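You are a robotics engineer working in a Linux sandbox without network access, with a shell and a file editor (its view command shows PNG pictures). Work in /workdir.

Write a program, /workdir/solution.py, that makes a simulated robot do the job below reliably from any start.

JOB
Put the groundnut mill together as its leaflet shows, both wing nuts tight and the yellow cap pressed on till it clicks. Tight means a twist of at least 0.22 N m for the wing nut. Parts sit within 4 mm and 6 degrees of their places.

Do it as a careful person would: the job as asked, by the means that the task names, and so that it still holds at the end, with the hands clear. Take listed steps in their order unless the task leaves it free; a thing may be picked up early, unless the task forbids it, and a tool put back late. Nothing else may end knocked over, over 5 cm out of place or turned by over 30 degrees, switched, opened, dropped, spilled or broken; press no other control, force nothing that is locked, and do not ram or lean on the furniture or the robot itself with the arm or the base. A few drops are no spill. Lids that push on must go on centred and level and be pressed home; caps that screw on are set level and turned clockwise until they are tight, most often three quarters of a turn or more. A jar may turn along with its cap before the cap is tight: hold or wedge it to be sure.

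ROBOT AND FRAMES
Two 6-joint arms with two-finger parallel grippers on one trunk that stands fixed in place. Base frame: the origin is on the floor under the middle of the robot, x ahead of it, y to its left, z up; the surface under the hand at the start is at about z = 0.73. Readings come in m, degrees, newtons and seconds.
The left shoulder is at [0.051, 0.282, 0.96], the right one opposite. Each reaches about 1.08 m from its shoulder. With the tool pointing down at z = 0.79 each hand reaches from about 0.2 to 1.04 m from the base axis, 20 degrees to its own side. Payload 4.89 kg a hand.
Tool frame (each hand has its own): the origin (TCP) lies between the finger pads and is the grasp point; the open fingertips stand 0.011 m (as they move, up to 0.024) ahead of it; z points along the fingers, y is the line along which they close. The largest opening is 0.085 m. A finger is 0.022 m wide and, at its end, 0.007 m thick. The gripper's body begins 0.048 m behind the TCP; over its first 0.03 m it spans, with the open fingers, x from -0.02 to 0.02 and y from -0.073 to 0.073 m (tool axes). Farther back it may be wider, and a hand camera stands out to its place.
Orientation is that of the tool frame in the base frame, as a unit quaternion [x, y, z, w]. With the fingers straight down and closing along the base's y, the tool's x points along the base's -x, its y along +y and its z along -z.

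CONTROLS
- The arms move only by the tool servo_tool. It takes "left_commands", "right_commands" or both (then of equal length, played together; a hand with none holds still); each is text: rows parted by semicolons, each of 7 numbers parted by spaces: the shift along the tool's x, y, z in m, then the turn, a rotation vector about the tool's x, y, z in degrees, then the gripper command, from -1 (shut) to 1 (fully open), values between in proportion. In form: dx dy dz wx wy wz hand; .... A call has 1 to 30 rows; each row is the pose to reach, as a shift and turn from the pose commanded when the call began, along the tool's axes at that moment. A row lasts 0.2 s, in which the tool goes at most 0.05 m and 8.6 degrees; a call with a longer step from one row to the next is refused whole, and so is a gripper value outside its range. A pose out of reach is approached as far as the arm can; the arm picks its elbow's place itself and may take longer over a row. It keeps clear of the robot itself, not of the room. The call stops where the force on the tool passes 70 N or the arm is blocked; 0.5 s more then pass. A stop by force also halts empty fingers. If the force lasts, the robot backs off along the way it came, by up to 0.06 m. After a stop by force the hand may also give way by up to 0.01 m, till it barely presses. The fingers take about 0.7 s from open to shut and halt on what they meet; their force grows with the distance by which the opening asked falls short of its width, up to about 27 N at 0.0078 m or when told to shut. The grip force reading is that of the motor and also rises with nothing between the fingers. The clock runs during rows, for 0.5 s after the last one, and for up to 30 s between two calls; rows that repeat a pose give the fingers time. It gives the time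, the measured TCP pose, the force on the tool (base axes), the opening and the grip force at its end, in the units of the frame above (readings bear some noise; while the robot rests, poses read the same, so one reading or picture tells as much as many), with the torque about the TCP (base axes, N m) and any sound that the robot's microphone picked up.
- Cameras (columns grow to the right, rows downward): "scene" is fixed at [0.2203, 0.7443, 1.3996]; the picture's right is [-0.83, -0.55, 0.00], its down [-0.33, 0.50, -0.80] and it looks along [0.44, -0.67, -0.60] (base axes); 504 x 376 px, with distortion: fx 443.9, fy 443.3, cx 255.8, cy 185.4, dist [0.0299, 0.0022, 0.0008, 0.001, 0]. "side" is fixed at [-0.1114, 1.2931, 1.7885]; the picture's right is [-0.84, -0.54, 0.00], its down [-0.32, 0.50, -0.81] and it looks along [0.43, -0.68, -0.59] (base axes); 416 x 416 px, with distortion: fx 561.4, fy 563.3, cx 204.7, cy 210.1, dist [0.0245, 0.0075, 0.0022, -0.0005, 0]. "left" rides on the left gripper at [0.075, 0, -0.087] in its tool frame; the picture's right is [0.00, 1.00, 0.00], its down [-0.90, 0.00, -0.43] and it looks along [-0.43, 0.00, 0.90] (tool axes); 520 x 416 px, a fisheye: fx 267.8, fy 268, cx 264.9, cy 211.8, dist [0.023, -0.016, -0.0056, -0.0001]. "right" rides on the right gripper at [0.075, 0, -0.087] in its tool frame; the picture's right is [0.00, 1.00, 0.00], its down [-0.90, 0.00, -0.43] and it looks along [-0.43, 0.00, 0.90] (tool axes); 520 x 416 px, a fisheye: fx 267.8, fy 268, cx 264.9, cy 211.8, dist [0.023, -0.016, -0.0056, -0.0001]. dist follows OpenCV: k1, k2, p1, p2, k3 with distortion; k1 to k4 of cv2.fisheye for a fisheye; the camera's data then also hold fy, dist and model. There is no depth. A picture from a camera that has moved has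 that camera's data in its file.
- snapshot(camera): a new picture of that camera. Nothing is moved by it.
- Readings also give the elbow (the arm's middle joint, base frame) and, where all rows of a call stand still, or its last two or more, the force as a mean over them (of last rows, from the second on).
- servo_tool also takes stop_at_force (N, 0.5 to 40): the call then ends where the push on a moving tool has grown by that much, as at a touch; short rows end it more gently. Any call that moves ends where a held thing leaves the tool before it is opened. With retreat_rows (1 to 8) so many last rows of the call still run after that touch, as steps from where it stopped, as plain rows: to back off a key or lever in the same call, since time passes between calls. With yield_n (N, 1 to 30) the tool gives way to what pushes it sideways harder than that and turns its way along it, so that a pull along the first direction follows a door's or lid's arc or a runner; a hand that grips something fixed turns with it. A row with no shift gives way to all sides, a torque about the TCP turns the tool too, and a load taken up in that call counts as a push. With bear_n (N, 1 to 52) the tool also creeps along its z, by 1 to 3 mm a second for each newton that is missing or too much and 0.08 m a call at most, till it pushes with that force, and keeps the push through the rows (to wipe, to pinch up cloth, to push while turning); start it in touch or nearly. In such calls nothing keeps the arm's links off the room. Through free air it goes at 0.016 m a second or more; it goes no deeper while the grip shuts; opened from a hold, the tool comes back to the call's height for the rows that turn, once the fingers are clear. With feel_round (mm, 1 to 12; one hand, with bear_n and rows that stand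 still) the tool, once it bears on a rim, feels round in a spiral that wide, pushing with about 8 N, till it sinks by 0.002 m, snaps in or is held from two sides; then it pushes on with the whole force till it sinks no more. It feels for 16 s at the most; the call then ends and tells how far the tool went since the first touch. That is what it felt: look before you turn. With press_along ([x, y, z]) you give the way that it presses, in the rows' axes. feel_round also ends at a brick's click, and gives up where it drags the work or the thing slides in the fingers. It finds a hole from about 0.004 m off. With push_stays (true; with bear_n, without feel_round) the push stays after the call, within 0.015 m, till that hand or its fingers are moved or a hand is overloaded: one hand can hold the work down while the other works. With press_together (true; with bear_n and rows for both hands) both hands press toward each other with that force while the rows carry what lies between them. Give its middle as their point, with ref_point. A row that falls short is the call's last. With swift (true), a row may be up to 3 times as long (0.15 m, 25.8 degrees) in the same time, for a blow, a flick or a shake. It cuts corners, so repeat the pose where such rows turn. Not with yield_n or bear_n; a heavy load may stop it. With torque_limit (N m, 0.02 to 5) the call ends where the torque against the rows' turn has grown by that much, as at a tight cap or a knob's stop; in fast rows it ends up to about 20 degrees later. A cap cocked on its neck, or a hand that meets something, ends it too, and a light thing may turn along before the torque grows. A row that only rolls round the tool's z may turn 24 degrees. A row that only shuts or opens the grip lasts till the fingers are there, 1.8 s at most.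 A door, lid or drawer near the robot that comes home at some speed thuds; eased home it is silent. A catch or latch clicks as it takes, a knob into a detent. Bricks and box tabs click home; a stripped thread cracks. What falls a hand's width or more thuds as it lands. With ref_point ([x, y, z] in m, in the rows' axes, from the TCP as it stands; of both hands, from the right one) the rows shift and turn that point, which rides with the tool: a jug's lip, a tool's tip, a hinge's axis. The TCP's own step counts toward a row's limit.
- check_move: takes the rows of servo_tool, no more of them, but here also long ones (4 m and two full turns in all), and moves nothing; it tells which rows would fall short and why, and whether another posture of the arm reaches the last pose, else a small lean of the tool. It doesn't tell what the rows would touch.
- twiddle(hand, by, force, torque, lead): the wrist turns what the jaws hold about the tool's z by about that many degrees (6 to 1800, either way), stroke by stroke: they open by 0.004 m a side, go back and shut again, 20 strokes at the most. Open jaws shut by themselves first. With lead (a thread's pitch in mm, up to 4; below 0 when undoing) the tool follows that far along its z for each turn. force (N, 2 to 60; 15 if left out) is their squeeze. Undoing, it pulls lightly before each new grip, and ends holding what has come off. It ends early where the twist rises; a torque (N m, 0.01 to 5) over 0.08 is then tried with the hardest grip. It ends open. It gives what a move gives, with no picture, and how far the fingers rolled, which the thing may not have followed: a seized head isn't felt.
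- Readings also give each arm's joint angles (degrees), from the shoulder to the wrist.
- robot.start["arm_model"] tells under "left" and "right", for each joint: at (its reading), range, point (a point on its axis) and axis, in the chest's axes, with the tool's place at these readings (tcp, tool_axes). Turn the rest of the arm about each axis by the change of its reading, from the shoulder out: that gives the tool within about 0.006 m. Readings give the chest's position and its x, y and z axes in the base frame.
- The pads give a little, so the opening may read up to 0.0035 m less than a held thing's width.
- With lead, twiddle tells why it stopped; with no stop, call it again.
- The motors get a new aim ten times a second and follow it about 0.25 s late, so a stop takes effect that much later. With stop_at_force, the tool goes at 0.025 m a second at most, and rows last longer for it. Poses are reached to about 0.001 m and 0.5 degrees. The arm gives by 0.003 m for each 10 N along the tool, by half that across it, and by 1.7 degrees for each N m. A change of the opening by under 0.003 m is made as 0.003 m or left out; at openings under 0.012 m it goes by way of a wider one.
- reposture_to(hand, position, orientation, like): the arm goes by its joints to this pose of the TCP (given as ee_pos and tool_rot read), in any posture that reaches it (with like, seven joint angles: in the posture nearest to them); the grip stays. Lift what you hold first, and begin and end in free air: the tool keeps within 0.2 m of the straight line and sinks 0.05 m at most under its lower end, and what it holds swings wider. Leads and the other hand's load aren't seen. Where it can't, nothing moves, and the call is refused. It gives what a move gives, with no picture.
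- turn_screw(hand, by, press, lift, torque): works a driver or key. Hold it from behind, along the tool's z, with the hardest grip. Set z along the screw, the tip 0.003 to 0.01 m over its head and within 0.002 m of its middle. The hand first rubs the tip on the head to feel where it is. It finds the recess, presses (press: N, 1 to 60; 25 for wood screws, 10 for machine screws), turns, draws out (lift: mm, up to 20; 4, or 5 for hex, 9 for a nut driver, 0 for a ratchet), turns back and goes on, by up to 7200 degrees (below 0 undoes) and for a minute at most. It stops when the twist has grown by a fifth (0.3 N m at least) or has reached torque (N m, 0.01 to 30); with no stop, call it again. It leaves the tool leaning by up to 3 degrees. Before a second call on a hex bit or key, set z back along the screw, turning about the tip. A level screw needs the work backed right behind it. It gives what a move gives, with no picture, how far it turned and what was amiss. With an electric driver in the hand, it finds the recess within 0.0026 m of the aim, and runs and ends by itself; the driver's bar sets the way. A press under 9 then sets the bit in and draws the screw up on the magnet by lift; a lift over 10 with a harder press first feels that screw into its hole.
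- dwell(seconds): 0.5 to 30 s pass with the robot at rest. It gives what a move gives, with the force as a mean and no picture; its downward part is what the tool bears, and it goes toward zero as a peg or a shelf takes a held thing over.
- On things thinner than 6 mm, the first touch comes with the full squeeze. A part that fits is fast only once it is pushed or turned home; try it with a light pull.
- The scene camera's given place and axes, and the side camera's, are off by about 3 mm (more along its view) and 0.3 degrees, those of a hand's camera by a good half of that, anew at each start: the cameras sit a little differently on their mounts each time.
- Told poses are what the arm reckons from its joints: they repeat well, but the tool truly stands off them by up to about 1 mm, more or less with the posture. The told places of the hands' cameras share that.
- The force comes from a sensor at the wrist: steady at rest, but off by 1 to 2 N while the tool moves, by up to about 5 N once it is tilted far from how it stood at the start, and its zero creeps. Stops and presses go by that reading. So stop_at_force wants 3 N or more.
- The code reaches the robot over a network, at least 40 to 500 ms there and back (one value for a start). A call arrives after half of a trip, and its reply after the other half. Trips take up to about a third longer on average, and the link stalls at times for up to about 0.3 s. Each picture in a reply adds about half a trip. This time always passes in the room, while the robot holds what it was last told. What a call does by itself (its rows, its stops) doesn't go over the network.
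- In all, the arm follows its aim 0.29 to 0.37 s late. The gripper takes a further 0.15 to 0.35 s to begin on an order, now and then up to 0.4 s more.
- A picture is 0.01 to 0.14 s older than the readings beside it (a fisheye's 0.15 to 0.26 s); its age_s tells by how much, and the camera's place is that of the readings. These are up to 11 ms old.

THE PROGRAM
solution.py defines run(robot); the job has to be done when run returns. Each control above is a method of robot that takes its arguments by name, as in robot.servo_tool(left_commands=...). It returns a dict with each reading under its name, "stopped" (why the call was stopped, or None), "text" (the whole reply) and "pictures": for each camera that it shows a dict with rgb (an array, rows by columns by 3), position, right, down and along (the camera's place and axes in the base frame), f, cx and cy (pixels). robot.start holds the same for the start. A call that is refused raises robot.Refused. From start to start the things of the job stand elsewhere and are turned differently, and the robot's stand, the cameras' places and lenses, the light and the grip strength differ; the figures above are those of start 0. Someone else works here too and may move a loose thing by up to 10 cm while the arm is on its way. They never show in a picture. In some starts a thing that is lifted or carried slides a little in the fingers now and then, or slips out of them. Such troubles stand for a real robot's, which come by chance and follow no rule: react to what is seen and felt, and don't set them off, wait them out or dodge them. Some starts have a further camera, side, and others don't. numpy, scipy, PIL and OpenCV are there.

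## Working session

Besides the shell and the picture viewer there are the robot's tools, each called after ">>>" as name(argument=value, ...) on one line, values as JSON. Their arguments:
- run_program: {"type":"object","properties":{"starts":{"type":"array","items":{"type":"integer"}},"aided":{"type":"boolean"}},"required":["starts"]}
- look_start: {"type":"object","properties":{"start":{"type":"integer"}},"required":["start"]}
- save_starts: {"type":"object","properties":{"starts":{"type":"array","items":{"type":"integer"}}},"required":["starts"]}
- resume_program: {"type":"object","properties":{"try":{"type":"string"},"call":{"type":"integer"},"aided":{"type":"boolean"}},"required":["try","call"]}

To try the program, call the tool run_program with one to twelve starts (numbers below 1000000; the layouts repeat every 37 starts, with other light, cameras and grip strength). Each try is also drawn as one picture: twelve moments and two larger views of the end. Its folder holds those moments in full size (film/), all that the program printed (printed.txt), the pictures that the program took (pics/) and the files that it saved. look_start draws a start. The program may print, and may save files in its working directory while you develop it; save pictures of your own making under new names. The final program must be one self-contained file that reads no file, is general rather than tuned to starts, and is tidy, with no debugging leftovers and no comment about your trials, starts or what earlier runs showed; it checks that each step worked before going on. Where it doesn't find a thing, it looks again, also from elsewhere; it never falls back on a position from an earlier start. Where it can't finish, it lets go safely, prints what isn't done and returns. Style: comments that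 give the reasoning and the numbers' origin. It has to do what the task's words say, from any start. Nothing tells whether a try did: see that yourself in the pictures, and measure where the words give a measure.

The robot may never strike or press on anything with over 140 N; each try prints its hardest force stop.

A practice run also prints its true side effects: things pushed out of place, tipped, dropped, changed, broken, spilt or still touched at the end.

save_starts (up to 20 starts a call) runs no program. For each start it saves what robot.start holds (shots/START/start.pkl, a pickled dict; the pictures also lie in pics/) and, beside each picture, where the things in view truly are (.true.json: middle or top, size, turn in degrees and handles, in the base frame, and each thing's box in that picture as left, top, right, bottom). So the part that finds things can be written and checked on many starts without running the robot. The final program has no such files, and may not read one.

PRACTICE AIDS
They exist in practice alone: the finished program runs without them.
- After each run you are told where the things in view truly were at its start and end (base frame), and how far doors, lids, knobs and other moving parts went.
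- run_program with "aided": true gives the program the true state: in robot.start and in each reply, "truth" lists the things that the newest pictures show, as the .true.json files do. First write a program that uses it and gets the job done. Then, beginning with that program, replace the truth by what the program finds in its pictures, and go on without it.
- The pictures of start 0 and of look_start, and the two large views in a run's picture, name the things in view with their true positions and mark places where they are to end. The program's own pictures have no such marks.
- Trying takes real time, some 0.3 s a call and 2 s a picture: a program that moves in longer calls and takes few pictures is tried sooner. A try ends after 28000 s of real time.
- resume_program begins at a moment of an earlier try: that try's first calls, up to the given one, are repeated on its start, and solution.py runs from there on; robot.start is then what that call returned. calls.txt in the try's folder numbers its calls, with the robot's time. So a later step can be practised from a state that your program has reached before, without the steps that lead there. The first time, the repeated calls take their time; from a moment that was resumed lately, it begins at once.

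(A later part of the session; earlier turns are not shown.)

```bash
cd /workdir; sed -n 360,706p src/i_job.py
```

```text
            raise

    def stage(self, part, keep_free=()):
        """Moves a part to a free spot within easy reach, and returns whether it could. The spindle stays in its holder."""
        def planner(part):
            reserved = self.relief(part, also=[*keep_free, *self.future_mill()])
            return plan_staging(self.grips(part, rough=part.kind not in BARS), part, self.relief(part), reserved, self.area)

        plan = None if part.kind is SPINDLE and is_upright(part) else self.take(part, planner)
        if plan and lean(self.put_down(plan.grip.arm, plan.goal).pose) > 0.1:
            self.survey()
        return plan is not None or part.kind in BARS and self.drag(part)

    def drag(self, bar):
        """Slides a bar that cannot be taken at its hub, and returns whether it could. It is too heavy to be lifted by an eye."""
        plan = self.take(bar, lambda part: plan_dragging(self.grips(part, rough=True), part, self.relief(part), self.area))
        if plan:
            plan.grip.arm.bring([raised(plan.goal, 0.001)], SLOW, stop_at_force=12)
            self.loose.append(self.let_go(plan.grip.arm))
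        return plan is not None

    def make_room(self, part):
        """Moves the neighbour that keeps the hands from a part."""
        def blame(other):
            frees = bool(find_grips(self.arms, part, self.relief(part, other), grip_poses(part)))
            return not burdens(other, part), not frees, part.distance(other.skin).min()

        if self.tight_grips(part, *self.loose):
            for other in sorted(neighbours(part, self.loose, 0.18), key=blame):
                if self.stage(other, [part.skin + 0.05 * way for way in (X, -X, Y, -Y)]):
                    return
        raise self.refute(part, 'cannot be taken')

    # Assembling

    def seat_pose(self, seat, near=None):
        """The seat's pose; with near, at that one of its turns which is nearest to that pose."""
        pose = self.mill[0].pose @ shift(seat.x, 0, seat.z)
        if seat.kind in (SPINDLE, *ON_HEXAGON, CAP):
            guide = self.mounted(BUSH if seat.kind is SPINDLE else SPINDLE).pose
            pose[:2, 3] = guide[:2, 3]
            if seat.kind is not SPINDLE:
                pose = pose @ turn(UP, wrap(yaw_of(guide) - yaw_of(pose), 60))
        if near is None:
            return pose
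        off = yaw_of(near) - yaw_of(pose)
        period = 60 if seat.kind is CRANK else 0 if seat.kind is NUT else seat.kind.period
        return pose @ turn(UP, off - wrap(off, period) if period else off)

    def seating_plan(self, part, seat):
        # The crank goes on along the bridge, as the leaflet shows it.
        step = 180 if seat.kind is CRANK else 15 if seat.kind is NUT else seat.kind.period or 15
        goals = [self.seat_pose(seat) @ turn(UP, yaw) for yaw in range(0, 360, step)]
        return plan_seating(self.grips(part), seat, goals, self.relief(part))

    def is_on_both_posts(self, arm):
        """An eye that is about 1 mm off stays on its post's tip and swings the bar between the pads, with too little force
        to feel; but the camera sees it. The bar goes on in two stages, because from 5 degrees on the other eye wedges."""
        for depth, most in ((0.004, 1.6), (0.007, 3.0)):
            if arm.foot > POST_TOP - depth + 0.0015:
                arm.touch(arm.foot - POST_TOP + depth, force=9)
            self.check_load(arm, arm.look())
            if lean(arm.held.pose) > most:
                return False
        return arm.foot < POST_TOP - 0.004

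    def lower(self, arm, seat, goal, rise):
        """Lowers the held part by touch, and returns whether it got well past all its entries."""
        end, low_enough = seat.z + (rise if rise > 0.0015 else -0.004), seat.z + rise + 0.003
        through, is_bar = max(low_enough, seat.entries[-1] - 0.02), seat.kind in BARS
        # Each leg begins by making up for what the last one strayed.
        for z in [*[entry + 0.004 for entry in seat.entries[1:]], POST_TOP - 0.004 if is_bar else end]:
            if arm.bring([raised(goal, z - seat.z)], CREEP, stop_at_force=4):
                break
        if is_bar and not self.is_on_both_posts(arm):
            return False
        twists = [15, -30, 45] if seat.kind in ON_HEXAGON else [] if is_bar else [0]
        for _ in range(8):
            note('lowered', foot=arm.foot, through=low_enough, arm=arm)  #dbg
            start = arm.foot
            if start < low_enough:
                return True
            if start > through and not is_bar:
                arm.press(8, 3, feel_round=4)
            if arm.foot > end + 0.001:
                arm.touch(arm.foot - end, force=4 if arm.foot > through and not is_bar else 8)
            if arm.foot > start - 0.003:
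                if not twists or arm.foot < through:
                    break
                arm.lift(0.003)
                arm.swing(arm.held.pose, twists.pop(0))
                arm.touch(arm.foot - end)
        note('lowered', foot=arm.foot, through=through, arm=arm)  #dbg
        return arm.foot < through

    def draw_off(self, arm, step, foot):
        """Lifts a part that did not go in, and returns whether it came free.

        A bar's eye locks on its post if it is pulled while it presses sideways or is cocked. So the hand first
        gives way by the step, then levels the bar about its upper end.
        """
        held = arm.held.pose
        place = shift(*held[:3, 3] + (*step[:2], 0)) @ turn(UP, step[2])
        eased, level = place @ shift(*-held[:3, 3]) @ held, place @ turn(UP, yaw_of(held))
        rises = POSTS[1] * np.sin(np.radians(lean(held))), foot - arm.foot
        return not arm.bring([eased, eased, raised(level, min(rises)), raised(level, rises[1])], CREEP, stop_at_force=12)

    def insert(self, seat, plan):
        arm, above = plan.grip.arm, seat.entries[0] + 0.008 - seat.z
        arm.travel(raised(self.seat_pose(seat, plan.goal), above) @ inverse(arm.load.pose), self.relief())
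        self.seat_in_doubt = True
        nudge = np.zeros(3)
        for attempt in range(8 if seat.kind in BARS else 4):
            view = arm.look()
            self.check_load(arm, view)
            self.check_base(view, arm.held)
            # A part that has swung far between the pads is taken anew, or the hand would stand otherwise than planned.
            if attempt and angle_between(arm.load.pose, plan.grip.held.pose) > 12:
                break
            goal = shift(*nudge[:2]) @ self.seat_pose(seat, plan.goal) @ turn(UP, nudge[2])
            arm.settle(raised(goal, above) @ inverse(arm.load.pose))
            free = arm.level_push
            if self.lower(arm, seat, goal, plan.rise):
                return
            # The chamfers push the part the way that it has to go; 1.5 N and 0.1 N m are clear signs.
            step = np.clip((arm.level_push - free) / (1.5, 1.5, 0.1), -1, 1) * NUDGE
            nudge += step + self.random.uniform(-0.5, 0.5, 3) * NUDGE * (attempt > 1)
            note('nudge', why=f'{step / NUDGE} {nudge * (1000, 1000, 1)}')  #dbg
            if not self.draw_off(arm, step, seat.z + above):
                break
        raise Retry(f'the {seat.kind.name} does not go in')

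    def fill(self, seat):
        """One move toward filling the seat: puts its part in, or brings that where it can be taken from."""
        def urgency(part):
            others = [p for p in self.loose if p.kind is not part.kind]
            return (part.pose[2, 3] < TABLE + seat.z + 0.004 or length(part.middle[:2] - self.seat_pose(seat)[:2, 3]) > 0.02,
                    not any(burdens(part, p) for p in neighbours(part, others, 0.15)),
                    min([1, *[p.distance(part.skin).min() for p in others]]))

        candidates = sorted((p for p in self.loose if p.kind is seat.kind), key=urgency)
        if not candidates:
            self.seat_in_doubt = True
            raise Retry(f'the {seat.kind.name} is not to be seen')
        for part in candidates:
            plan = self.take(part, lambda p: self.seating_plan(p, seat), for_mill=True)
            if plan:
                break
        else:
            self.detours += 1
            if self.detours % 4 == 0:
                raise Retry(f'there is no way to put the {seat.kind.name} in')
            if not any(self.stage(part) for part in candidates):
                self.make_room(candidates[0])
            return
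        arm = plan.grip.arm
        self.insert(seat, plan)
        if seat.kind is CRANK:
            self.align_crank(arm, arm.held)
        part = self.let_go(arm, plan.grip.opening)
        if seat.kind in ON_HEXAGON:
            spindle = self.mounted(SPINDLE)
            spindle.pose = spindle.pose @ turn(UP, wrap(yaw_of(part.pose) - yaw_of(spindle.pose), 60))
        self.mill.append(Part(seat.kind, self.seat_pose(seat, part.pose)))
        if not self.check_seat(arm, part.pose):
            raise Retry(f'the {seat.kind.name} is not in its seat')

    def askew(self, crank):
        return wrap(yaw_of(crank.pose) - yaw_of(self.mill[0].pose), 180)

    def align_crank(self, arm, crank):
        """Turns the gripped crank along the bridge. The spindle follows with 8 degrees of play, which a swing to both sides evens out."""
        arm.swing(crank.pose, *np.subtract((7, -7, 0), self.askew(crank)))

    def check_crank(self):
        """The crank spins freely, so a brush can have turned it since it was put on. The fingers still reach its hub past the cap."""
        crank = self.mounted(CRANK)
        for _ in range(3):
            views = self.study_mill(self.active)
            tries = [Part(CRANK, crank.pose @ turn(UP, yaw)) for yaw in range(0, 360, 20)]
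            support, seen = best_fit(tries, views, (0.0007, 0.0007, 0.0015, 0, 0, 6), neighbours(crank, self.mill), crank.pose)
            note('crank', part=seen, views=views, support=support, before=crank.pose, zero=float(self.askew(seen)))  #dbg
            if not is_shown(seen, views, support):
                break
            crank.pose = crank.pose @ turn(UP, yaw_of(seen.pose) - yaw_of(crank.pose))
            if abs(self.askew(crank)) < 3:
                return
            plan = plan_seating(self.grips(crank), SEATS[-2], [crank.pose @ turn(UP, -self.askew(crank))], self.relief(crank))
            if plan is None:
                break
            grip, arm = plan.grip, plan.grip.arm
            self.use(arm)
            arm.travel(raised(grip.pose, grip.hover), self.relief(), grip.opening)
            self.close_on(arm, grip.pose, CRANK, grip.width)
            self.align_crank(arm, crank)
            arm.set_fingers(grip.opening)
            arm.lift(grip.hover)
            crank.pose = plan.goal
        raise Retry('the crank does not stand along the bridge')

    def tighten(self, nut):
        """Runs a wing nut down in half turns, then tightens it in small steps against the wrist's reading.

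        At the edge of its reach the hand leans by a few degrees; the pads then rock on the nut like a universal joint.
        """
        hold, seated = HOLDS[NUT], TABLE + self.seat.z - THREAD
        arm = self.arm_for(nut.middle + 0.04 * UP)
        if arm is not self.studied_by:
            self.study_mill(arm)
        poses = [raised(nut.pose, 0.015) @ grip_pose((0, 0, hold.height), yaw, 0, hold.width) for yaw in hold.yaws]
        over = arm.leaned(max(poses, key=lambda p: (arm.posture(p)[2] < 160, arm.posture(p)[2])), fingertip(hold.width) - 0.003)
        if over is None:
            raise Retry('the wing nut is out of reach')
        arm.travel(over, self.relief(), round(hold.width + 2 * hold.gap, 3))
        self.seat_in_doubt = True
        self.close_on(arm, raised(over, 0.012 * np.sin(np.radians(lean(over))) - 0.015), NUT, hold.width)
        turned, zero, lowest = 0.0, arm.twist, arm.pose[2, 3] + seated - nut.pose[2, 3] + 0.0005

        def regrip():
            """Half a turn back the wings stand as before."""
            arm.set_fingers(WINGS_FREE)
            arm.roll(-180, sink=arm.pose[2, 3] - lowest if turned > 500 else 0.0)
            arm.set_fingers(0.0)
            if abs(arm.opening - hold.width) > 0.004:
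                arm.set_fingers(WINGS_FREE)
                raise Retry('the fingers lost the wing nut')

        # It is pressed lightly until the thread has caught, and turned more slowly toward the end.
        while turned < 3600:
            before = arm.posture(arm.pose)[2]
            if before < -15:
                regrip()
                continue
            stroke, pressing = min(180, before + 160), {'bear_n': 4} if turned < 500 else {}
            stopped = arm.roll(stroke, 22 if turned < 1500 else 9, PITCH * stroke / 360, torque_limit=0.12, **pressing)
            turned += before - arm.posture(arm.pose)[2]
            note('stroke', arm=arm, turned=turned, zero=zero)  #dbg
            if stopped and abs(arm.twist - zero) > 0.08:
                break
        for _ in range(60):
            if abs(arm.twist - zero) > TIGHT_NUT:
                break
            if arm.posture(arm.pose)[2] < -MOST_ROLL + 4:
                regrip()
            arm.roll(3)
        tight = abs(arm.twist - zero) > TIGHT_NUT
        note('tight', arm=arm, zero=float(arm.twist - zero), turned=turned)  #dbg
        arm.set_fingers(WINGS_FREE)
        arm.lift(0.03)
        if not tight:
            raise Retry('the wing nut does not get tight')
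        if not self.check_seat(arm) or self.mill[-1].pose[2, 3] > seated + 0.004:
            self.seat_in_doubt = True
            raise Retry('the wing nut is not down on the bridge')

    def press_cap(self, cap):
        """Presses the cap home with the shut fingertips; its catch takes about 14 N."""
        arm = self.active
        tips = cap.pose[:3, 3] + (CAP.height + 0.008) * UP
        over = arm.aimed(tips + fingertip(0) * UP, np.copysign(90, arm.posture(arm.pose)[2]))
        if arm.spare(over) < 0:
            # A leaning hand presses with its nearer finger, whose middle lies 5 mm off its own.
            over = arm.leaned(shift(*0.005 * arm.posture(over)[0]) @ over, fingertip(0))
        if over is None:
            raise Retry('the cap is out of reach')
        arm.travel(over, self.relief(), 0.0)
        arm.touch(0.018)
        for force in (24, 34):
            arm.press(force, 10)
            top = apply(arm.pose, fingertip(0) * UP)[2] - TABLE
            note('pressed', arm=arm, clicked=arm.snapped, top=top)  #dbg
            if arm.snapped:
                break
        arm.lift(0.04)
        if not arm.snapped and abs(top - CAP_HOME) > 0.0015:
            self.seat_in_doubt = True
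            raise Retry('the cap has not clicked')

    def advance(self):
        if len(self.mill) > self.done + 1:
            if self.seat.kind is NUT:
                self.tighten(self.mill[-1])
            elif self.seat.kind is CAP:
                self.press_cap(self.mill[-1])
                self.check_crank()
            self.done += 1
            self.setbacks = self.detours = 0
        # Once the pan has left its place there is room for what has to come out from behind the mill.
        elif self.done < 2 or not any(self.stage(part) for part in self.hemmed_in if part in self.loose):
            for arm in self.arms:
                arm.snapped = False
            self.fill(self.seat)

    def recover(self):
        """Frees the hands, and has a new look at the seat or at everything."""
        for arm in self.arms:
            if arm.load:
                self.put_back(arm)
        if self.seat_in_doubt:
            arm = self.arm_for(self.seat_pose(self.seat)[:3, 3] + 0.05 * UP)
            try:
                if self.check_seat(arm):
                    return
            except Retry:
                self.survey()
                self.check_seat(arm)
                return
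        self.survey()

    def run(self):
        step = self.survey
        step = resumed(self, step)  #dbg
        for _ in range(100):
            try:
                checkpoint(self, step)  #dbg
                step()
                if self.done == len(SEATS):
                    return
                step = self.advance
            except Retry as trouble:
                print(f'Trying again: {trouble}.')
                note('retry', why=str(trouble))  #dbg
                self.setbacks += 1
                if self.setbacks > 7:
                    raise GiveUp(trouble)
                step = self.recover
        raise GiveUp('it takes too many moves')

    def finish(self):
        """Puts down what a hand still holds, and takes both hands out of the way."""
        for arm in sorted(self.arms, key=lambda a: a is not self.active):
            with contextlib.suppress(Retry):
                if arm.load:
                    self.put_back(arm)
            with contextlib.suppress(Retry):
                self.park(arm)


def run(robot):
    job = Job(robot)
    try:
        job.run()
        print('The mill is together.')
    except GiveUp as why:
        print(f'Not done, because {why}. Still to mount:', ', '.join(seat.kind.name for seat in SEATS[job.done:]))
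    finally:
        job.finish()
```

```bash
cd /workdir; cat src/d_view.py; cat src/b_parts.py; cat t_sp2.py; cat off.py; cat t_reg.py
```

```text
# --------------------------------------------------------------------------------------- pictures

class Part:
    """A shape at a pose."""

    def __init__(self, kind, pose):
        self.kind, self.pose = kind, pose
        self.studied = False  # seen from close by

    @property
    def middle(self):
        return apply(self.pose, (self.kind.low + self.kind.high) / 2)

    @property
    def skin(self):
        return apply(self.pose, self.kind.skin)

    def distance(self, points):
        return self.kind.distance(apply(inverse(self.pose), points))

    def hides(self, points, eye):
        back = inverse(self.pose)
        return self.kind.hides(apply(back, points), apply(back, eye))


def camera_pose(picture):
    T = shift(*picture['position'])
    u, _, v = np.linalg.svd(np.column_stack([picture[k] for k in ('right', 'down', 'along')]))
    T[:3, :3] = u @ v
    return T


def sample(image, pixels):
    """The image's values at pixels (an array of rows by columns by 2); 0 outside it."""
    return cv2.remap(image, pixels.astype(np.float32), None, cv2.INTER_LINEAR)


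COLOURS = ('dark', 'steel', 'dark in shade', 'steel in shade', 'red', 'blue', 'yellow')


class View:
    """A picture from a hand camera."""

    def __init__(self, picture, arm):
        self.arm = arm
        self.focal, self.centre = np.array([picture['f'], picture['fy']]), np.array([picture['cx'], picture['cy']])
        self.bend = np.r_[picture['dist'][3::-1], 1]
        self.hand = Part(gripper(arm.opening), arm.pose)
        self.rgb = cv2.GaussianBlur(picture['rgb'].astype(np.float32), (0, 0), 0.6)

    @property
    def pose(self):
        """Taken from the tool's reading, not the picture's own: then what that reading is off by cancels in a grip."""
        return self.hand.pose @ self.arm.mount

    @property
    def eye(self):
        return self.pose[:3, 3]

    def project(self, points):
        p = apply(inverse(self.pose), points)
        r = length(p[..., :2]) + 1e-12
        angle = np.minimum(np.arctan2(r, p[..., 2]), 1.4)
        return self.centre + self.focal * p[..., :2] * (angle * np.polyval(self.bend, angle ** 2) / r)[..., None]

    def shows(self, pixels):
        """The fisheye's picture is a circle of about 1.04 rad, cut by the sensor's sides."""
        size = np.array(self.rgb.shape[1::-1])
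        return (length((pixels - self.centre) / self.focal) < 1.0) & np.all((pixels > 4) & (pixels < size - 5), axis=-1)

    def unscreened(self):
        """1 at the pixels that show the room, 0 at the fingers and outside the lens's circle."""
        rows, columns = self.rgb.shape[:2]
        pixels = np.stack(np.meshgrid(np.arange(2, columns, 4), np.arange(2, rows, 4)), -1)
        angles = (pixels - self.centre) / self.focal
        rays = np.dstack([angles * np.sinc(length(angles) / np.pi)[..., None], np.cos(length(angles))])
        screened = self.hand.hides(apply(self.pose, 0.25 * rays.reshape(-1, 3)), self.eye).reshape(rays.shape[:2])
        free = ndimage.binary_erosion(~screened, iterations=2, border_value=1) & self.shows(pixels)
        return cv2.resize(free.astype(np.float32), (columns, rows), interpolation=cv2.INTER_NEAREST)

    def colours(self):
        """How well each pixel matches each of COLOURS (0 to 255), and last whether it shows the room.

        Light and colour cast change, so colours are taken relative to the table's wood in the same picture.
        """
        table = self.project(grid((0.58, -0.1, TABLE), (0.92, 0.45, TABLE), 0.006)[:, :, 0])
        seen = sample(self.unscreened, table) > 0.5
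        if seen.sum() > 300:
            self.arm.wood = np.median(sample(self.rgb, table)[seen], axis=0)
        r, g, b = np.moveaxis(np.log((self.rgb + 8) / (self.arm.wood + 8)), -1, 0)
        light, cool = (r + g + b) / 3, b - r

        def ramp(value, zero, one):
            return np.clip((value - zero) / (one - zero), 0, 1)

        # Each ramp spans the gap between the wood and the parts of that colour. Wood in deep shade can pass for
        # dark or steel, so these have a second ramp, further out.
        blue = ramp(cool, 0.7, 1.0)
        match = {'red': ramp(r - g, 0.2, 0.4), 'blue': blue,
                 'yellow': ramp(g - b - np.maximum(r - g, 0) / 2, 0.12, 0.3),
                 'dark': ramp(cool - 0.6 * light, 0.25, 0.5) * ramp(light, 0.15, -0.1) * ramp(cool, -0.08, 0.12) * (1 - blue),
                 'steel': ramp(cool, 0.12, 0.28) * ramp(light, -0.7, -0.4) * (1 - blue)}
        match['dark in shade'] = match['dark'] * ramp(cool - 0.6 * light, 0.5, 0.8)
        match['steel in shade'] = match['steel'] * ramp(cool, 0.27, 0.42)
        return np.dstack([np.rint(255 * m * self.unscreened).astype(np.uint8) for m in (*map(match.get, COLOURS), 1)])

    def colours_at(self, points):
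        return sample(self.colours, self.project(points)) / np.float32(255)

    def screen(self, part):
        """From now on the view tells nothing about what lies behind the part."""
        cv2.fillConvexPoly(self.unscreened, cv2.convexHull(self.project(part.skin).astype(np.int32)), 0)
        self.colours[self.unscreened == 0] = 0


STEP = 0.5  # px between the samples across an edge
CLEAR_EDGE = 8.0  # grey levels per px: well over wood grain and noise, well under a part's outline
SEEN = 0.2  # least share of a part's edges that the pictures show where the part really is


class Edges:
    """A part's visible edges in some views, with how sharply each picture changes across them."""

    def __init__(self, part, views, others=(), reach=3.0):
        self.offsets = np.arange(-reach, reach + STEP / 2, STEP)
        self.none = np.empty((0, 3)), np.empty((0, 3)), np.empty((0, len(self.offsets)))
        self.points, self.slopes, self.profiles = map(np.vstack, zip(self.none, *[self.read(part, view, others) for view in views]))

    def read(self, part, view, others):
        eye = apply(inverse(part.pose), view.eye)
        local, directions = part.kind.edges(eye)
        points, directions = apply(part.pose, local), directions @ part.pose[:3, :3].T
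        pixels = view.project(points)
        along = view.project(points + 1e-4 * directions) - pixels
        k = np.flatnonzero(view.shows(pixels) & (length(along) * length(points - view.eye) > 1e-4 * 0.3 * view.focal[0]))
        for screen in (view.hand, part, *others):
            k = k[~screen.hides(points[k], view.eye)]
        if not len(k):
            return self.none
        points, pixels, along = points[k], pixels[k], unit(along[k])
        across = along[:, ::-1] * (1, -1)
        slopes = np.stack([((view.project(points + 1e-4 * e) - pixels) * across).sum(1) / 1e-4 for e in np.eye(3)], 1)
        line = pixels[:, None] + self.offsets[:, None] * across[:, None]

        def change(way):
            return length(sample(view.rgb, line + 0.7 * way[:, None]) - sample(view.rgb, line - 0.7 * way[:, None])) / 2.4

        # An edge that runs another way than the model's changes the picture along the model's edge, too.
        return points, slopes, np.maximum(change(across) - 0.7 * change(along), 0)

    def motion(self, frame):
        """px that each edge moves across itself per metre and radian of a step in the given frame."""
        axes = frame[:3, :3]
        return np.hstack([self.slopes @ axes, np.cross(self.points - frame[:3, 3], self.slopes) @ axes])

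    def peaks(self):
        """For each edge the offset (px) of the nearest sharp change in the picture, and its weight (0 to 1)."""
        p = self.profiles
        before, at, after = p[:, :-2], p[:, 1:-1], p[:, 2:]
        weight = at ** 2 / (at ** 2 + CLEAR_EDGE ** 2) * ((at > before) & (at >= after))
        k = np.argmax(weight * np.exp(-self.offsets[1:-1] ** 2 / 4), axis=1)
        before, at, after, weight = (a[np.arange(len(k)), k] for a in (before, at, after, weight))
        return self.offsets[1:-1][k] + STEP * (after - before) / np.maximum(4 * at - 2 * before - 2 * after, 1e-6) * (weight > 0), weight

    def support(self):
        """The share of the edges that the pictures show where the model has them."""
        offset, weight = self.peaks()
        return (weight * np.exp(-offset ** 2 / 2)).sum() / (len(weight) + 8)


def solve(motion, offset, weight):
    """Robust least squares for a step, in units of its expected size."""
    step = np.zeros(motion.shape[1])
    for tolerance in (2.0, 1.2, 0.8, 0.6):
        w = weight / (1 + ((motion @ step - offset) / tolerance) ** 2) ** 2
        step = np.linalg.solve(motion.T @ (w[:, None] * motion) + np.eye(len(step)), motion.T @ (w * offset))
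    return step


def search(edges, motion):
    """The step that puts most edges on sharp changes: random steps, drawn ever closer round the best."""
    random = np.random.default_rng(0)
    every = slice(None, None, 1 + len(motion) // 500)
    motion, profiles = motion[every], edges.profiles[every]
    profiles = profiles ** 2 / (profiles ** 2 + (1.5 * CLEAR_EDGE) ** 2)
    mean, spread = np.zeros(motion.shape[1]), np.eye(motion.shape[1])
    for blur in (1.5, 1.0, 0.6, 0.4):
        smooth = ndimage.gaussian_filter1d(profiles, blur / STEP, axis=1)
        steps = np.vstack([mean, random.multivariate_normal(mean, spread, 700)])
        k = np.clip(np.rint((steps @ motion.T - edges.offsets[0]) / STEP).astype(int), 0, len(edges.offsets) - 1)
        merit = smooth[np.arange(len(motion)), k].mean(1) - 0.002 * (steps ** 2).sum(1)
        best = steps[np.argsort(-merit)[:40]]
        mean, spread = best[:5].mean(0), np.cov(best.T) + 1e-4 * np.eye(len(mean))
    return mean


def fit(part, views, play, others=(), frame=None, wide=True):
    """Moves the part to where the views show its edges, and returns their support.

    play is the expected size of the shifts along, and the turns about, the axes of frame
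    (level axes at the part's middle, if none is given).
    """
    frame = shift(*part.middle) if frame is None else frame
    play = np.r_[play[:3], np.radians(play[3:])]
    free = np.flatnonzero(play)
    for stage in ('search', 'refine', 'refine')[not wide:]:
        edges = Edges(part, views, others, 12.0 if stage == 'search' else 3.0)
        if len(edges.points) < 12:
            return 0.0
        motion = (edges.motion(frame) * play)[:, free]
        step = np.zeros(6)
        step[free] = search(edges, motion) if stage == 'search' else solve(motion, *edges.peaks())
        moved = nudge(frame, step * play)
        part.pose, frame = moved @ inverse(frame) @ part.pose, moved
    return Edges(part, views, others).support()


def best_fit(tries, *arguments):
    """Fits each of the tries; returns the best support and its part."""
    return max(((fit(part, *arguments), part) for part in tries), key=lambda result: result[0])


def calibrate(views):
    """Corrects an arm's camera mount by where it sees its own open fingers, which are alike in all the views."""
    view = copy.copy(views[0])
    view.rgb, view.hand = np.median([v.rgb for v in views], axis=0), Part(FINGER_EDGES, view.hand.pose)
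    fingers = Part(FINGER_EDGES, view.hand.pose)
    if fit(fingers, [view], (0.002, 0.002, 0.002, 0, 0, 0), frame=view.pose) > SEEN:
        view.arm.mount = inverse(fingers.pose) @ view.pose


# ------------------------------------------------------------------------------------------ parts
# Sizes were measured on the parts, with the hand cameras and the fingers' opening.

POSTS = (-0.068, 0.068)
ON_SIDE, UPSIDE_DOWN = (Y, 90), (Y, 180)


def bar(hub, bore, arm):
    """The plate and the bridge: a ring with two arms that end in eyes for the posts."""
    z = (0.0003, 0.0114)
    return [Round(hub, z, bore), Box((bore + 0.002, 0.060), (-arm, arm), z), Box((-0.060, -bore - 0.002), (-arm, arm), z),
            *[Round(0.0128, z, 0.0044, x) for x in POSTS]]


BASE = Kind('base', 'red', 180, [Box((-0.0873, 0.0873), (-0.0573, 0.0573), (0, 0.0122)), Round(0.0203, (0.0122, 0.043), 0.011),
                                 *[Round(0.0035, (0.0122, 0.1864), x=x) for x in POSTS]],
            coloured=Box((-0.0875, 0.0875), (-0.0575, 0.0575), (0.006, 0.014)))
PAN = Kind('pan', 'steel', 0, [Round((0.0494, 0.050), (0, 0.0337), 0.0466), Round(0.048, (0, 0.003), 0.021),
                               Round(0.0235, (0, 0.0262), 0.0209)], [UPSIDE_DOWN], Round(0.050, (0.028, 0.035)))
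BUSH = Kind('bush', 'yellow', 0, [Round(0.010, (0, 0.0343), 0.0063), Round((0.0153, 0.0159), (0.026, 0.0354), 0.0076)],
            [(Y, 77), UPSIDE_DOWN])
SPINDLE = Kind('spindle', 'steel', 60, [Round(0.0058, (0, 0.034)), Round(0.0128, (0.0345, 0.040)),
                                        Round(0.0066, (0.040, 0.173), hexagon=True), Round(0.0046, (0.173, 0.191), hexagon=True),
                                        Round(0.0029, (0.191, 0.2008))],
               [(Y, a) for a in (93, 83, 73, 103, 113)], Round(0.013, (0.038, 0.043)))
BURR = Kind('burr', 'dark', 60, [Round(0.029, (0.0003, 0.0147), 0.0067, hex_bore=True)])
WORM = Kind('worm', 'steel', 60, [Round((0.0115, 0.0105), (0.001, 0.0395), 0.0067, hex_bore=True)], [ON_SIDE])
SPACER = Kind('spacer', 'dark', 0, [Round(0.0087, (0, 0.0638), 0.0044)], [ON_SIDE, (Y, 70)])
PLATE = Kind('plate', 'red', 180, bar(0.0357, 0.018, 0.0098))
HOPPER = Kind('hopper', 'steel', 0, [Round(0.0152, (0, 0.009), 0.014), Round((0.0152, 0.044), (0.009, 0.047), (0.014, 0.0412)),
                                     Round(0.0441, (0.047, 0.0598), 0.0412)], [(Y, 59), UPSIDE_DOWN], Round(0.0445, (0.050, 0.061)))
BRIDGE = Kind('bridge', 'blue', 180, bar(0.0158, 0.0083, 0.0089))
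NUT = Kind('wing nut', 'yellow', 180, [Round(0.0085, (0, 0.0098), 0.004), Box((-0.0194, -0.010), (-0.0019, 0.0019), (0.007, 0.0173)),
                                       Box((0.010, 0.0194), (-0.0019, 0.0019), (0.007, 0.0173))], [(X, 125), UPSIDE_DOWN])
CRANK = Kind('crank', 'dark', 360, [Round(0.013, (0, 0.0164), 0.0046, hex_bore=True), Box((0.010, 0.096), (-0.0076, 0.0076), (0, 0.0063)),
                                    Round(0.011, (0.0063, 0.058), x=0.0855)], [(X, 92), (X, -92)],
             Shape(Round(0.013, (0, 0.016)), Box((0, 0.075), (-0.007, 0.007), (0, 0.006))))
CAP = Kind('cap', 'yellow', 0, [Round(0.0109, (0, 0.012), 0.003), Round(0.0109, (0.012, 0.0172))], [ON_SIDE, UPSIDE_DOWN])
# The board in which the spindle stands, with a peg for a spacer at each corner.
HOLDER = Kind('holder', None, 90, [Box((-0.061, 0.061), (-0.061, 0.061), (0, 0.012)), Round(0.0157, (0.012, 0.040), 0.0065),
                                   *[Box(x, y, (0.012, 0.028)) for x, y in itertools.product([(-0.047, -0.041), (0.041, 0.047)], repeat=2)]])
from dev import *
import sys
for run in sys.argv[1:]:
    run=run.rstrip('/').split('/')[-1]
    sv=[r for r in records(run) if r['tag']=='survey'][0]
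    V=[view_of(run,n) for n in sv['views'][::2]]
    TR=all_truth([dict(truth=v.truth) for v in V]); t=[t for t in TR if t['name']=='mill spindle'][0]
    vol=colour_volume(V); out=[]
    for name in ('steel','dark'):
      SPINDLE.colour=name
      C=candidates(SPINDLE,0,vol,60)
      k=[i for i,(m,p) in enumerate(C) if length(p.middle[:2]-t['centre'][:2])<0.008]
      out.append('%s rank %s merit %s'%(name,k[:1],['%.2f'%C[i][0] for i in k[:1]]))
    SPINDLE.colour='steel'
    rows=[]
    for m,p in candidates(SPINDLE,0,vol,28):
        near=best_views(p,V,4)
        if len(near)<2: continue
        f=fit_resting(p,near,[]); true=length(p.middle[:2]-t['centre'][:2])<0.005
        h=find_holder(p,V)[0] if f>0.1 or true else 0
        rows.append((true,f,h,colour_share(p,near),m))
    R=[r for r in rows if r[0]]; F=sorted((r for r in rows if not r[0]),key=lambda r:-r[1]-r[2])
    print(run,*out,'| true',['f%.2f h%.2f c%.2f'%r[1:4] for r in R[:1]],'| false',['f%.2f h%.2f c%.2f'%r[1:4] for r in F[:2]],flush=True)
    ARMS.clear()
"""offline Job from a checkpoint"""
from dev import *
def job_at(run,call):
    S=pickle.load(open(f'/workdir/runs/{run}/states.pkl','rb'))[call]
    arms,parts={n:Arm.__new__(Arm) for n in('left','right')},{}
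    def thaw(o):
        if isinstance(o,tuple) and o and isinstance(o[0],str):
            if o[0]=='#kind': return BYNAME[o[1]]
            if o[0]=='#arm': return arms[o[1]]
            p=parts.setdefault(o[1],Part(BYNAME[o[2]],o[3])); p.studied=o[4]; return p
        return type(o)(thaw(x) for x in o) if isinstance(o,(list,set)) else o
    for d in S['arms']: vars(arms[d['name']]).update({k:thaw(v) for k,v in d.items()})
    job=Job.__new__(Job); vars(job).update({k:thaw(v) for k,v in S['job'].items()}); return job
def staging(job,part,keep=()):
    return plan_staging(job.grips(part,rough=True),part,job.relief(part),job.relief(part,also=[*keep,*job.future_mill()]),job.area)
def say(p):
    if not p: return 'none'
    g=p.grip; T=p.goal@inverse(g.held.pose)
    return '%s cost %.1f/%.1f tilt %.0f->%.0f roll %.0f->%.0f w %.3f goal %s lean %.0f'%(g.arm.name,g.cost,p.cost,180-lean(g.pose),180-lean(T),g.arm.posture(g.pose)[2],g.arm.posture(T)[2],g.width,Part(g.held.kind,p.goal).middle,lean(p.goal))
def top_map(job,name='a',extra=()):
    r=job.relief(); h=r.tops[0][260:800,260:980]; im=cv2.applyColorMap((np.sqrt(np.clip((h-TABLE)/0.25,0,1))*255).astype(np.uint8),cv2.COLORMAP_TURBO)[...,::-1].copy()
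    for a,b in job.area.convex_hull: cv2.line(im,*[tuple(int(v) for v in ((job.area.points[k]-r.CORNER)/r.CELL-260)[::-1]) for k in(a,b)],(255,255,255),1)
    for pts in extra:
        x,y=r.cells(pts); im[np.clip(x-260,0,539),np.clip(y-260,0,719)]=255
    save(name,np.ascontiguousarray(im[::-1,::-1]))
def first_job(run):
    job=job_at(run,0); sv=[r for r in records(run) if r['tag']=='survey'][0]
    V=[view_of(run,n,'keep') for n in sv['views']]
    for name in ('left','right'): calibrate([v for v in V if v.arm.name==name])
    job.surveys=1; job.take_stock(V); job.active=job.arms[1]; return job
def zoom_map(job,centre,name='a',extra=(),half=0.1):
    r=job.relief(); c=r.cells(np.array([centre])); n=int(half/r.CELL); x,y=c[0][0],c[1][0]
    h=r.tops[0][x-n:x+n,y-n:y+n]; im=cv2.applyColorMap((np.sqrt(np.clip((h-TABLE)/0.15,0,1))*255).astype(np.uint8),cv2.COLORMAP_TURBO)[...,::-1].copy()
    im=cv2.resize(im,None,fx=5,fy=5,interpolation=cv2.INTER_NEAREST)
    for pts in extra:
        for p in pts: cv2.circle(im,tuple(int(v) for v in (((p[:2]-r.CORNER)/r.CELL-(x-n,y-n))*5)[::-1]),1,(255,255,255),-1)
    save(name,np.ascontiguousarray(im[::-1,::-1]))
"""python3 t_reg.py RUNDIR...: first surveys again, offline"""
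from dev import *
import sys
for run in sys.argv[1:]:
    run=run.rstrip('/').split('/')[-1]
    sv=[r for r in records(run) if r['tag']=='survey'][0]
    V=[view_of(run,n,'keep') for n in sv['views']]
    for name in ('left','right'): calibrate([v for v in V if v.arm.name==name])
    t0=time.process_time()
    S=without_strays(map_surfaces(V)); views=V[::2]
    mill=find_parts([BASE],views,[],S)
    found=find_parts(sorted((s.kind for s in SEATS),key=LARGEST_FIRST.index),views,mill,S)
    TR=all_truth([dict(truth=v.truth) for v in V]); msg=''
    for p in mill+found:
        c=[t for t in TR if KINDS[t['name']] is p.kind]
        e=min([length(p.middle-t['centre']) for t in c],default=0)
        if e>0.004 or p.score[0]<0.45 or (p.score[0]-p.score[1]<0.12 and p.kind not in(NUT,SPACER)): msg+=' %s(e%.0f s%.2f/%.2f)'%(p.kind.name,e*1000,*p.score)
    last=[p for p in found if p.kind is SPACER][-1]
    print(run,len(found),'%.0fs'%(time.process_time()-t0),'lastspacer %.2f/%.2f'%last.score,msg,flush=True)
    ARMS.clear()
```

```bash
cd /workdir; grep -E "STEP|RETRY|FOUND" runs/050_start427/log.txt | cut -c1-260 | head -80
```

```text
   0.0 STEP 0 survey 0 bush
  92.6 FOUND 
  92.6 STEP 54 advance 0 bush
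 193.7 STEP 84 advance 1 pan
 218.7 RETRY  why the pan slipped out of the fingers  cpu 47
 218.7 STEP 93 recover 1 pan
 307.3 FOUND 
 307.3 STEP 145 advance 1 pan
 346.9 RETRY  why the spacer is not where it was  cpu 120
 346.9 STEP 148 recover 1 pan
 436.3 FOUND 
 436.3 STEP 200 advance 1 pan
 473.9 RETRY  why the spacer is not where it was  cpu 194
 473.9 STEP 203 recover 1 pan
 564.1 FOUND 
 564.1 STEP 255 advance 1 pan
 625.6 RETRY  why the pan slipped out of the fingers  cpu 264
 625.6 STEP 265 recover 1 pan
 714.1 FOUND 
 714.1 STEP 317 advance 1 pan
 714.1 RETRY  why there is no way to put the pan in  cpu 336
 714.1 STEP 317 recover 1 pan
 829.8 FOUND 
 829.8 STEP 368 advance 1 pan
 892.2 RETRY  why the pan slipped out of the fingers  cpu 411
 892.2 STEP 382 recover 1 pan
 980.4 FOUND 
 980.4 STEP 434 advance 1 pan
1068.9 STEP 463 advance 2 spindle
1100.0 RETRY  why the spindle is not where it was  cpu 436
1100.0 STEP 475 recover 2 spindle
1186.5 FOUND 
1186.5 STEP 527 advance 2 spindle
1227.1 RETRY  why the spindle is not where it was  cpu 472
1227.1 STEP 532 recover 2 spindle
1318.0 FOUND 
1318.0 STEP 584 advance 2 spindle
1370.8 RETRY  why the spindle cannot be taken  cpu 512
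1370.8 STEP 593 recover 2 spindle
1463.3 FOUND 
1463.3 STEP 646 advance 2 spindle
1513.3 RETRY  why the spindle cannot be taken  cpu 549
1513.3 STEP 653 recover 2 spindle
1604.0 FOUND 
1604.0 STEP 705 advance 2 spindle
1655.4 RETRY  why the spindle cannot be taken  cpu 588
1655.4 STEP 713 recover 2 spindle
1745.6 FOUND 
1745.6 STEP 765 advance 2 spindle
1797.1 RETRY  why there is no way to put the spindle in  cpu 627
1797.1 STEP 773 recover 2 spindle
1887.6 FOUND 
1887.6 STEP 825 advance 2 spindle
1937.3 RETRY  why the spindle cannot be taken  cpu 665
1937.3 STEP 832 recover 2 spindle
2027.4 FOUND 
2027.4 STEP 884 advance 2 spindle
2080.7 RETRY  why the spindle cannot be taken  cpu 701
```

```bash
cd /workdir; cat dev.py; cat src/y_debug.py | head -120; ls runs | tail -45
```

```text
import sys,pickle,glob,time,json
def source(upto='x'):
    return ''.join(open(f).read() for f in sorted(glob.glob('/workdir/src/*.py')) if f.split('/')[-1][0]<=upto)
def note(*a,**k): pass
exec(compile(source(),'solution','exec'))
from cam import save,tile,load
np.set_printoptions(precision=4,suppress=True,linewidth=200)
KINDS={'mill base':BASE,'paste pan':PAN,'spindle bush':BUSH,'mill spindle':SPINDLE,'grinding burr':BURR,'feed worm':WORM,'post spacer':SPACER,'grinding plate':PLATE,'mill hopper':HOPPER,'mill bridge':BRIDGE,'wing nut':NUT,'mill crank':CRANK,'spindle cap':CAP}
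def true_pose(t):
    k=KINDS[t['name']]; mid=(k.low+k.high)/2
    T=shift(*t['centre'])@turn(UP,t['yaw'])
    if t['tilt']>5: return T@turn(Y,t['tilt'])@shift(*-mid)
    T=T@shift(*-mid); T[2,3]=t['foot_top_z'][0]
    return T
def all_truth(ds):
    out={}
    for d in ds:
        for t in d['truth'] or []:
            if t['name'] in KINDS: out[(t['name'],tuple(t['centre']))]=t
    return list(out.values())
class FakeArm:
    def __init__(s,name):
        s.name=name; s.wood=np.array([165,125,108.]); s.opening=0.085; s.mount_error=np.eye(4)
        s.mount=np.eye(4); a=unit(np.array([-0.4305,0,0.9026])); s.mount[:3,:3]=np.c_[Y,np.cross(a,Y),a]; s.mount[:3,3]=[0.0751,0,-0.0877]
def survey_data(start,run='023'):
    ds=[load(f'{run}_start{start}/'[:-1]+'','s%02d'%k) if 0 else pickle.load(open(f'/workdir/runs/{run}_start{start}/s%02d.pkl'%k,'rb')) for k in range(16)]
    arms=[FakeArm('left'),FakeArm('right')]
    views=[]
    for k,d in enumerate(ds):
        a=arms[k//8]; a.pose=shift(*d['p']); a.pose[:3,:3]=Rotation.from_quat(d['q']).as_matrix(); views.append(View(d['pic'],a))
    return views,all_truth(ds),arms
STARTS=[1,2,3,5,6,8,15,16,18,25,29,36]
def draw(parts,view,focus=None,size=400,gamma=1,others=()):
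    pts=[]
    for p in parts:
        e=Edges(p,[view],others); 
        if len(e.points): pts.append(view.project(e.points))
    if not pts: return np.zeros((size,size,3),np.uint8)
    uv=np.vstack(pts); c=(uv.min(0)+uv.max(0))/2; half=max((uv.max(0)-uv.min(0)).max()/2+6,12)
    s=size/(2*half); M=np.array([[s,0,size/2-s*c[0]],[0,s,size/2-s*c[1]]])
    im=cv2.warpAffine(view.rgb,M,(size,size),flags=cv2.INTER_CUBIC); im=(255*(im.clip(0,255)/255)**gamma).astype(np.uint8)
    for u in uv@M[:,:2].T+M[:,2]: cv2.circle(im,tuple(np.round(u).astype(int)),1,(0,255,0),-1)
    return np.ascontiguousarray(im[::-1,::-1])
ARMS={}
def view_of(run,n,error=None):
    d=pickle.load(open(f'/workdir/runs/{run}/v%03d.pkl'%n,'rb')); pic=d['pic']; pic['rgb']=cv2.imdecode(pic['rgb'],1)
    a=ARMS.setdefault((run,d['arm']),FakeArm(d['arm'])); a.pose=d['pose']; a.opening=d['opening']
    if 'mount' in d and error!='keep': a.mount=d['mount']
    v=View(pic,a); v.truth=d['truth']; v.id=n; return v
def records(run): return pickle.load(open(f'/workdir/runs/{run}/records.pkl','rb'))
BYNAME={k.name:k for k in [*KINDS.values(),HOLDER]}
def parts_of(l): return [Part(BYNAME[n],T) for n,T in l or []]
NAMES={k.name:n for n,k in KINDS.items()}
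def truth_of(part,views):
    c=[t for v in views for t in v.truth if t['name']==NAMES.get(part.kind.name)]
    return min(c,key=lambda t:length(part.middle-t['centre'])) if c else None
def calibrate_run(run):
    V=[view_of(run,n,'keep') for n in range(1,21)]
    for name in ('left','right'): calibrate([v for v in V if v.arm.name==name])


# ---- development only
import pickle, resource, time, traceback, types
np.set_printoptions(precision=4, suppress=True, linewidth=250)
LOG = open('log.txt', 'w')
DBG = dict(t=0.0, n=0, truth=[], records=[], calls=0)
NAMES = {'base': 'mill base', 'pan': 'paste pan', 'bush': 'spindle bush', 'spindle': 'mill spindle', 'burr': 'grinding burr', 'worm': 'feed worm',
         'spacer': 'post spacer', 'plate': 'grinding plate', 'hopper': 'mill hopper', 'bridge': 'mill bridge', 'wing nut': 'wing nut',
         'crank': 'mill crank', 'cap': 'spindle cap'}


def log(*a):
    print('%6.1f' % DBG['t'], *a, file=LOG, flush=True)


def note_call(arm, steps, options, reply):
    DBG['t'] = reply['time_s']; DBG['calls'] += 1
    extra = [l[:150] for l in reply['text'].split('\n') if not l.startswith(('left_', 'right_', 'chest', 'time_s', 'left joints', 'right joints', 'stops so far'))]
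    extra = ['F' if 'as much as was asked' in e else e for e in extra]
    log('   .', DBG['calls'] + DBG['n'], arm.name[0], len(steps), arm.pose[:3, 3], 'roll %.1f tilt %.1f' % (arm.posture(arm.pose)[2], 180 - lean(arm.pose)), 'w %.4f' % arm.opening,
        'F', reply[arm.name + '_force'], 'tw %.2f' % arm.twist, list(options), extra or '')


def note_view(arm, reply):
    view = View(reply['pictures'][arm.name], arm)
    DBG['n'] += 1
    view.id, view.truth = DBG['n'], reply.get('truth') or []
    pic = dict(reply['pictures'][arm.name]); pic['rgb'] = cv2.imencode('.png', pic['rgb'])[1]
    pickle.dump(dict(pic=pic, arm=arm.name, pose=arm.pose, opening=arm.opening, mount=arm.mount, truth=view.truth), open('v%03d.pkl' % view.id, 'wb'))
    return view


def versus(part, views):
    c = [t for v in views for t in v.truth if t['name'] == NAMES.get(part.kind.name)]
    if not c:
        return ''
    t = min(c, key=lambda t: length(part.middle - t['centre']))
    yaw = ' yaw %.1f' % wrap(heading(part.pose[:3, 0]) - t['yaw'], part.kind.period) if part.kind.period else ''
    return 'ERR %s%s tilt %s/%.1f' % (((part.middle - t['centre']) * 1000).round(1), yaw, t['tilt'], lean(part.pose))


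def note(tag, **k):
    part, views, msg = k.get('part'), k.get('views', []), ''
    if part is not None:
        msg += '%s %s' % (part.kind.name, part.middle)
    if 'support' in k:
        msg += ' sup %.2f' % k['support']
    if 'before' in k:
        d = part.middle - Part(part.kind, k['before']).middle
        if 'arm' in k:
            d = d @ k['arm'].pose[:3, :3]
        R = part.pose[:3, :3] @ k['before'][:3, :3].T
        msg += ' moved %s rot %s' % ((d * 1000).round(1), (Rotation.from_matrix(R).as_rotvec(degrees=True) @ (k['arm'].pose[:3, :3] if 'arm' in k else np.eye(3))).round(1))
    if part is not None and views:
        msg += ' ' + versus(part, views)
    if tag == 'plan':
        p = k['plan']; g = p.grip; T = p.goal @ inverse(g.held.pose)
        msg += ' %s cost %.1f/%.1f tilt %.0f->%.0f roll %.0f->%.0f rise %.3f goal %s' % (g.arm.name, g.cost, p.cost, 180 - lean(g.pose), 180 - lean(T), g.arm.posture(g.pose)[2], g.arm.posture(T)[2], p.rise, p.goal[:3, 3])
    if tag == 'survey':
        DBG['survey'] = [types.SimpleNamespace(truth=v.truth) for v in views]
    if tag == 'found':
        job = k['job']
        for p in job.parts:
            msg += '\n          %s %s lean %.0f %s' % (p.kind.name, p.middle, lean(p.pose), versus(p, DBG['survey']))
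        msg += '\n          hemmed ' + str([(p.kind.name, p.middle.round(3)) for p in job.hemmed_in])
        DBG['job'] = job
    for key in ('why', 'miss', 'colour', 'foot', 'through', 'turned', 'zero', 'clicked', 'top'):
        if key in k:
            msg += ' %s %s' % (key, round(k[key], 4) if isinstance(k[key], float) else k[key])
    log(tag.upper(), msg, [v.id for v in views][:4] or '', 'cpu %.0f' % time.process_time())
    job = DBG.get('job')
    DBG['records'].append(dict(tag=tag, t=DBG['t'], views=[v.id for v in views], part=part and (part.kind.name, part.pose), before=k.get('before'), support=k.get('support'), extra={a: b for a, b in k.items() if isinstance(b, (float, str, bool))},
                               mill=job and [(p.kind.name, p.pose) for p in job.mill], loose=job and [(p.kind.name, p.pose) for p in job.loose + job.holder],
                               surfaces=job.surfaces.astype(np.float32) if tag == 'found' else None))


RESUME = None
DEFAULTS = {}
STOP_AT = None
STATES = {}


def freeze(o):
    if isinstance(o, Kind): return ('#kind', o.name)
    if isinstance(o, Part): return ('#part', id(o), o.kind.name, o.pose.copy(), o.studied)
    if isinstance(o, Arm): return ('#arm', o.name)
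    if isinstance(o, (list, set)): return type(o)(freeze(x) for x in o)
    return copy.deepcopy(o) if isinstance(o, np.random.Generator) else o


def checkpoint(job, step):
    calls = DBG['calls'] + DBG['n']
    STATES[calls] = dict(job={k: freeze(v) if k != 'first_look' else ([], []) for k, v in vars(job).items()}, step=step.__name__, dbg={k: DBG[k] for k in ('t', 'n', 'calls')},
                         arms=[{k: freeze(v) for k, v in vars(a).items() if k != 'robot'} for a in job.arms])
    if STOP_AT is not None and job.done >= STOP_AT:
        raise GiveUp('test ends')
    if step.__name__ == 'recover' or len(job.mill) <= job.done + 1 or job.seat.kind in (NUT, CAP):
        log('STEP', calls, step.__name__, job.done, job.seat.kind.name)


def resumed(job, step):
    return getattr(job, RESUME['step']) if RESUME else step


real_init = Job.__init__


def thawing_init(job, robot):
    if not RESUME:
        return real_init(job, robot)
    kinds = {k.name: k for k in globals().values() if isinstance(k, Kind)}
    arms, parts = {n: Arm.__new__(Arm) for n in ('left', 'right')}, {}

    def thaw(o):
        if isinstance(o, tuple) and o and isinstance(o[0], str):
            if o[0] == '#kind': return kinds[o[1]]
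            if o[0] == '#arm': return arms[o[1]]
            p = parts.setdefault(o[1], Part(kinds[o[2]], o[3])); p.studied = o[4]
            return p
035_start373
035_start374
035_start375
035_start376
035_start377
035_start378
035_start379
035_start380
035_start381
036_start370
037_start370
038_start370
039_start370
040_start370
041_start408
041_start410
041_start411
041_start413
041_start416
041_start419
041_start420
041_start422
042_start416
043_start423
043_start424
043_start425
043_start426
043_start427
043_start428
043_start429
043_start430
044_start429
045_start429
046_start429
047_start426
048_start430
049_start430
050_start421
050_start423
050_start427
050_start431
050_start432
050_start433
050_start434
050_start435
```

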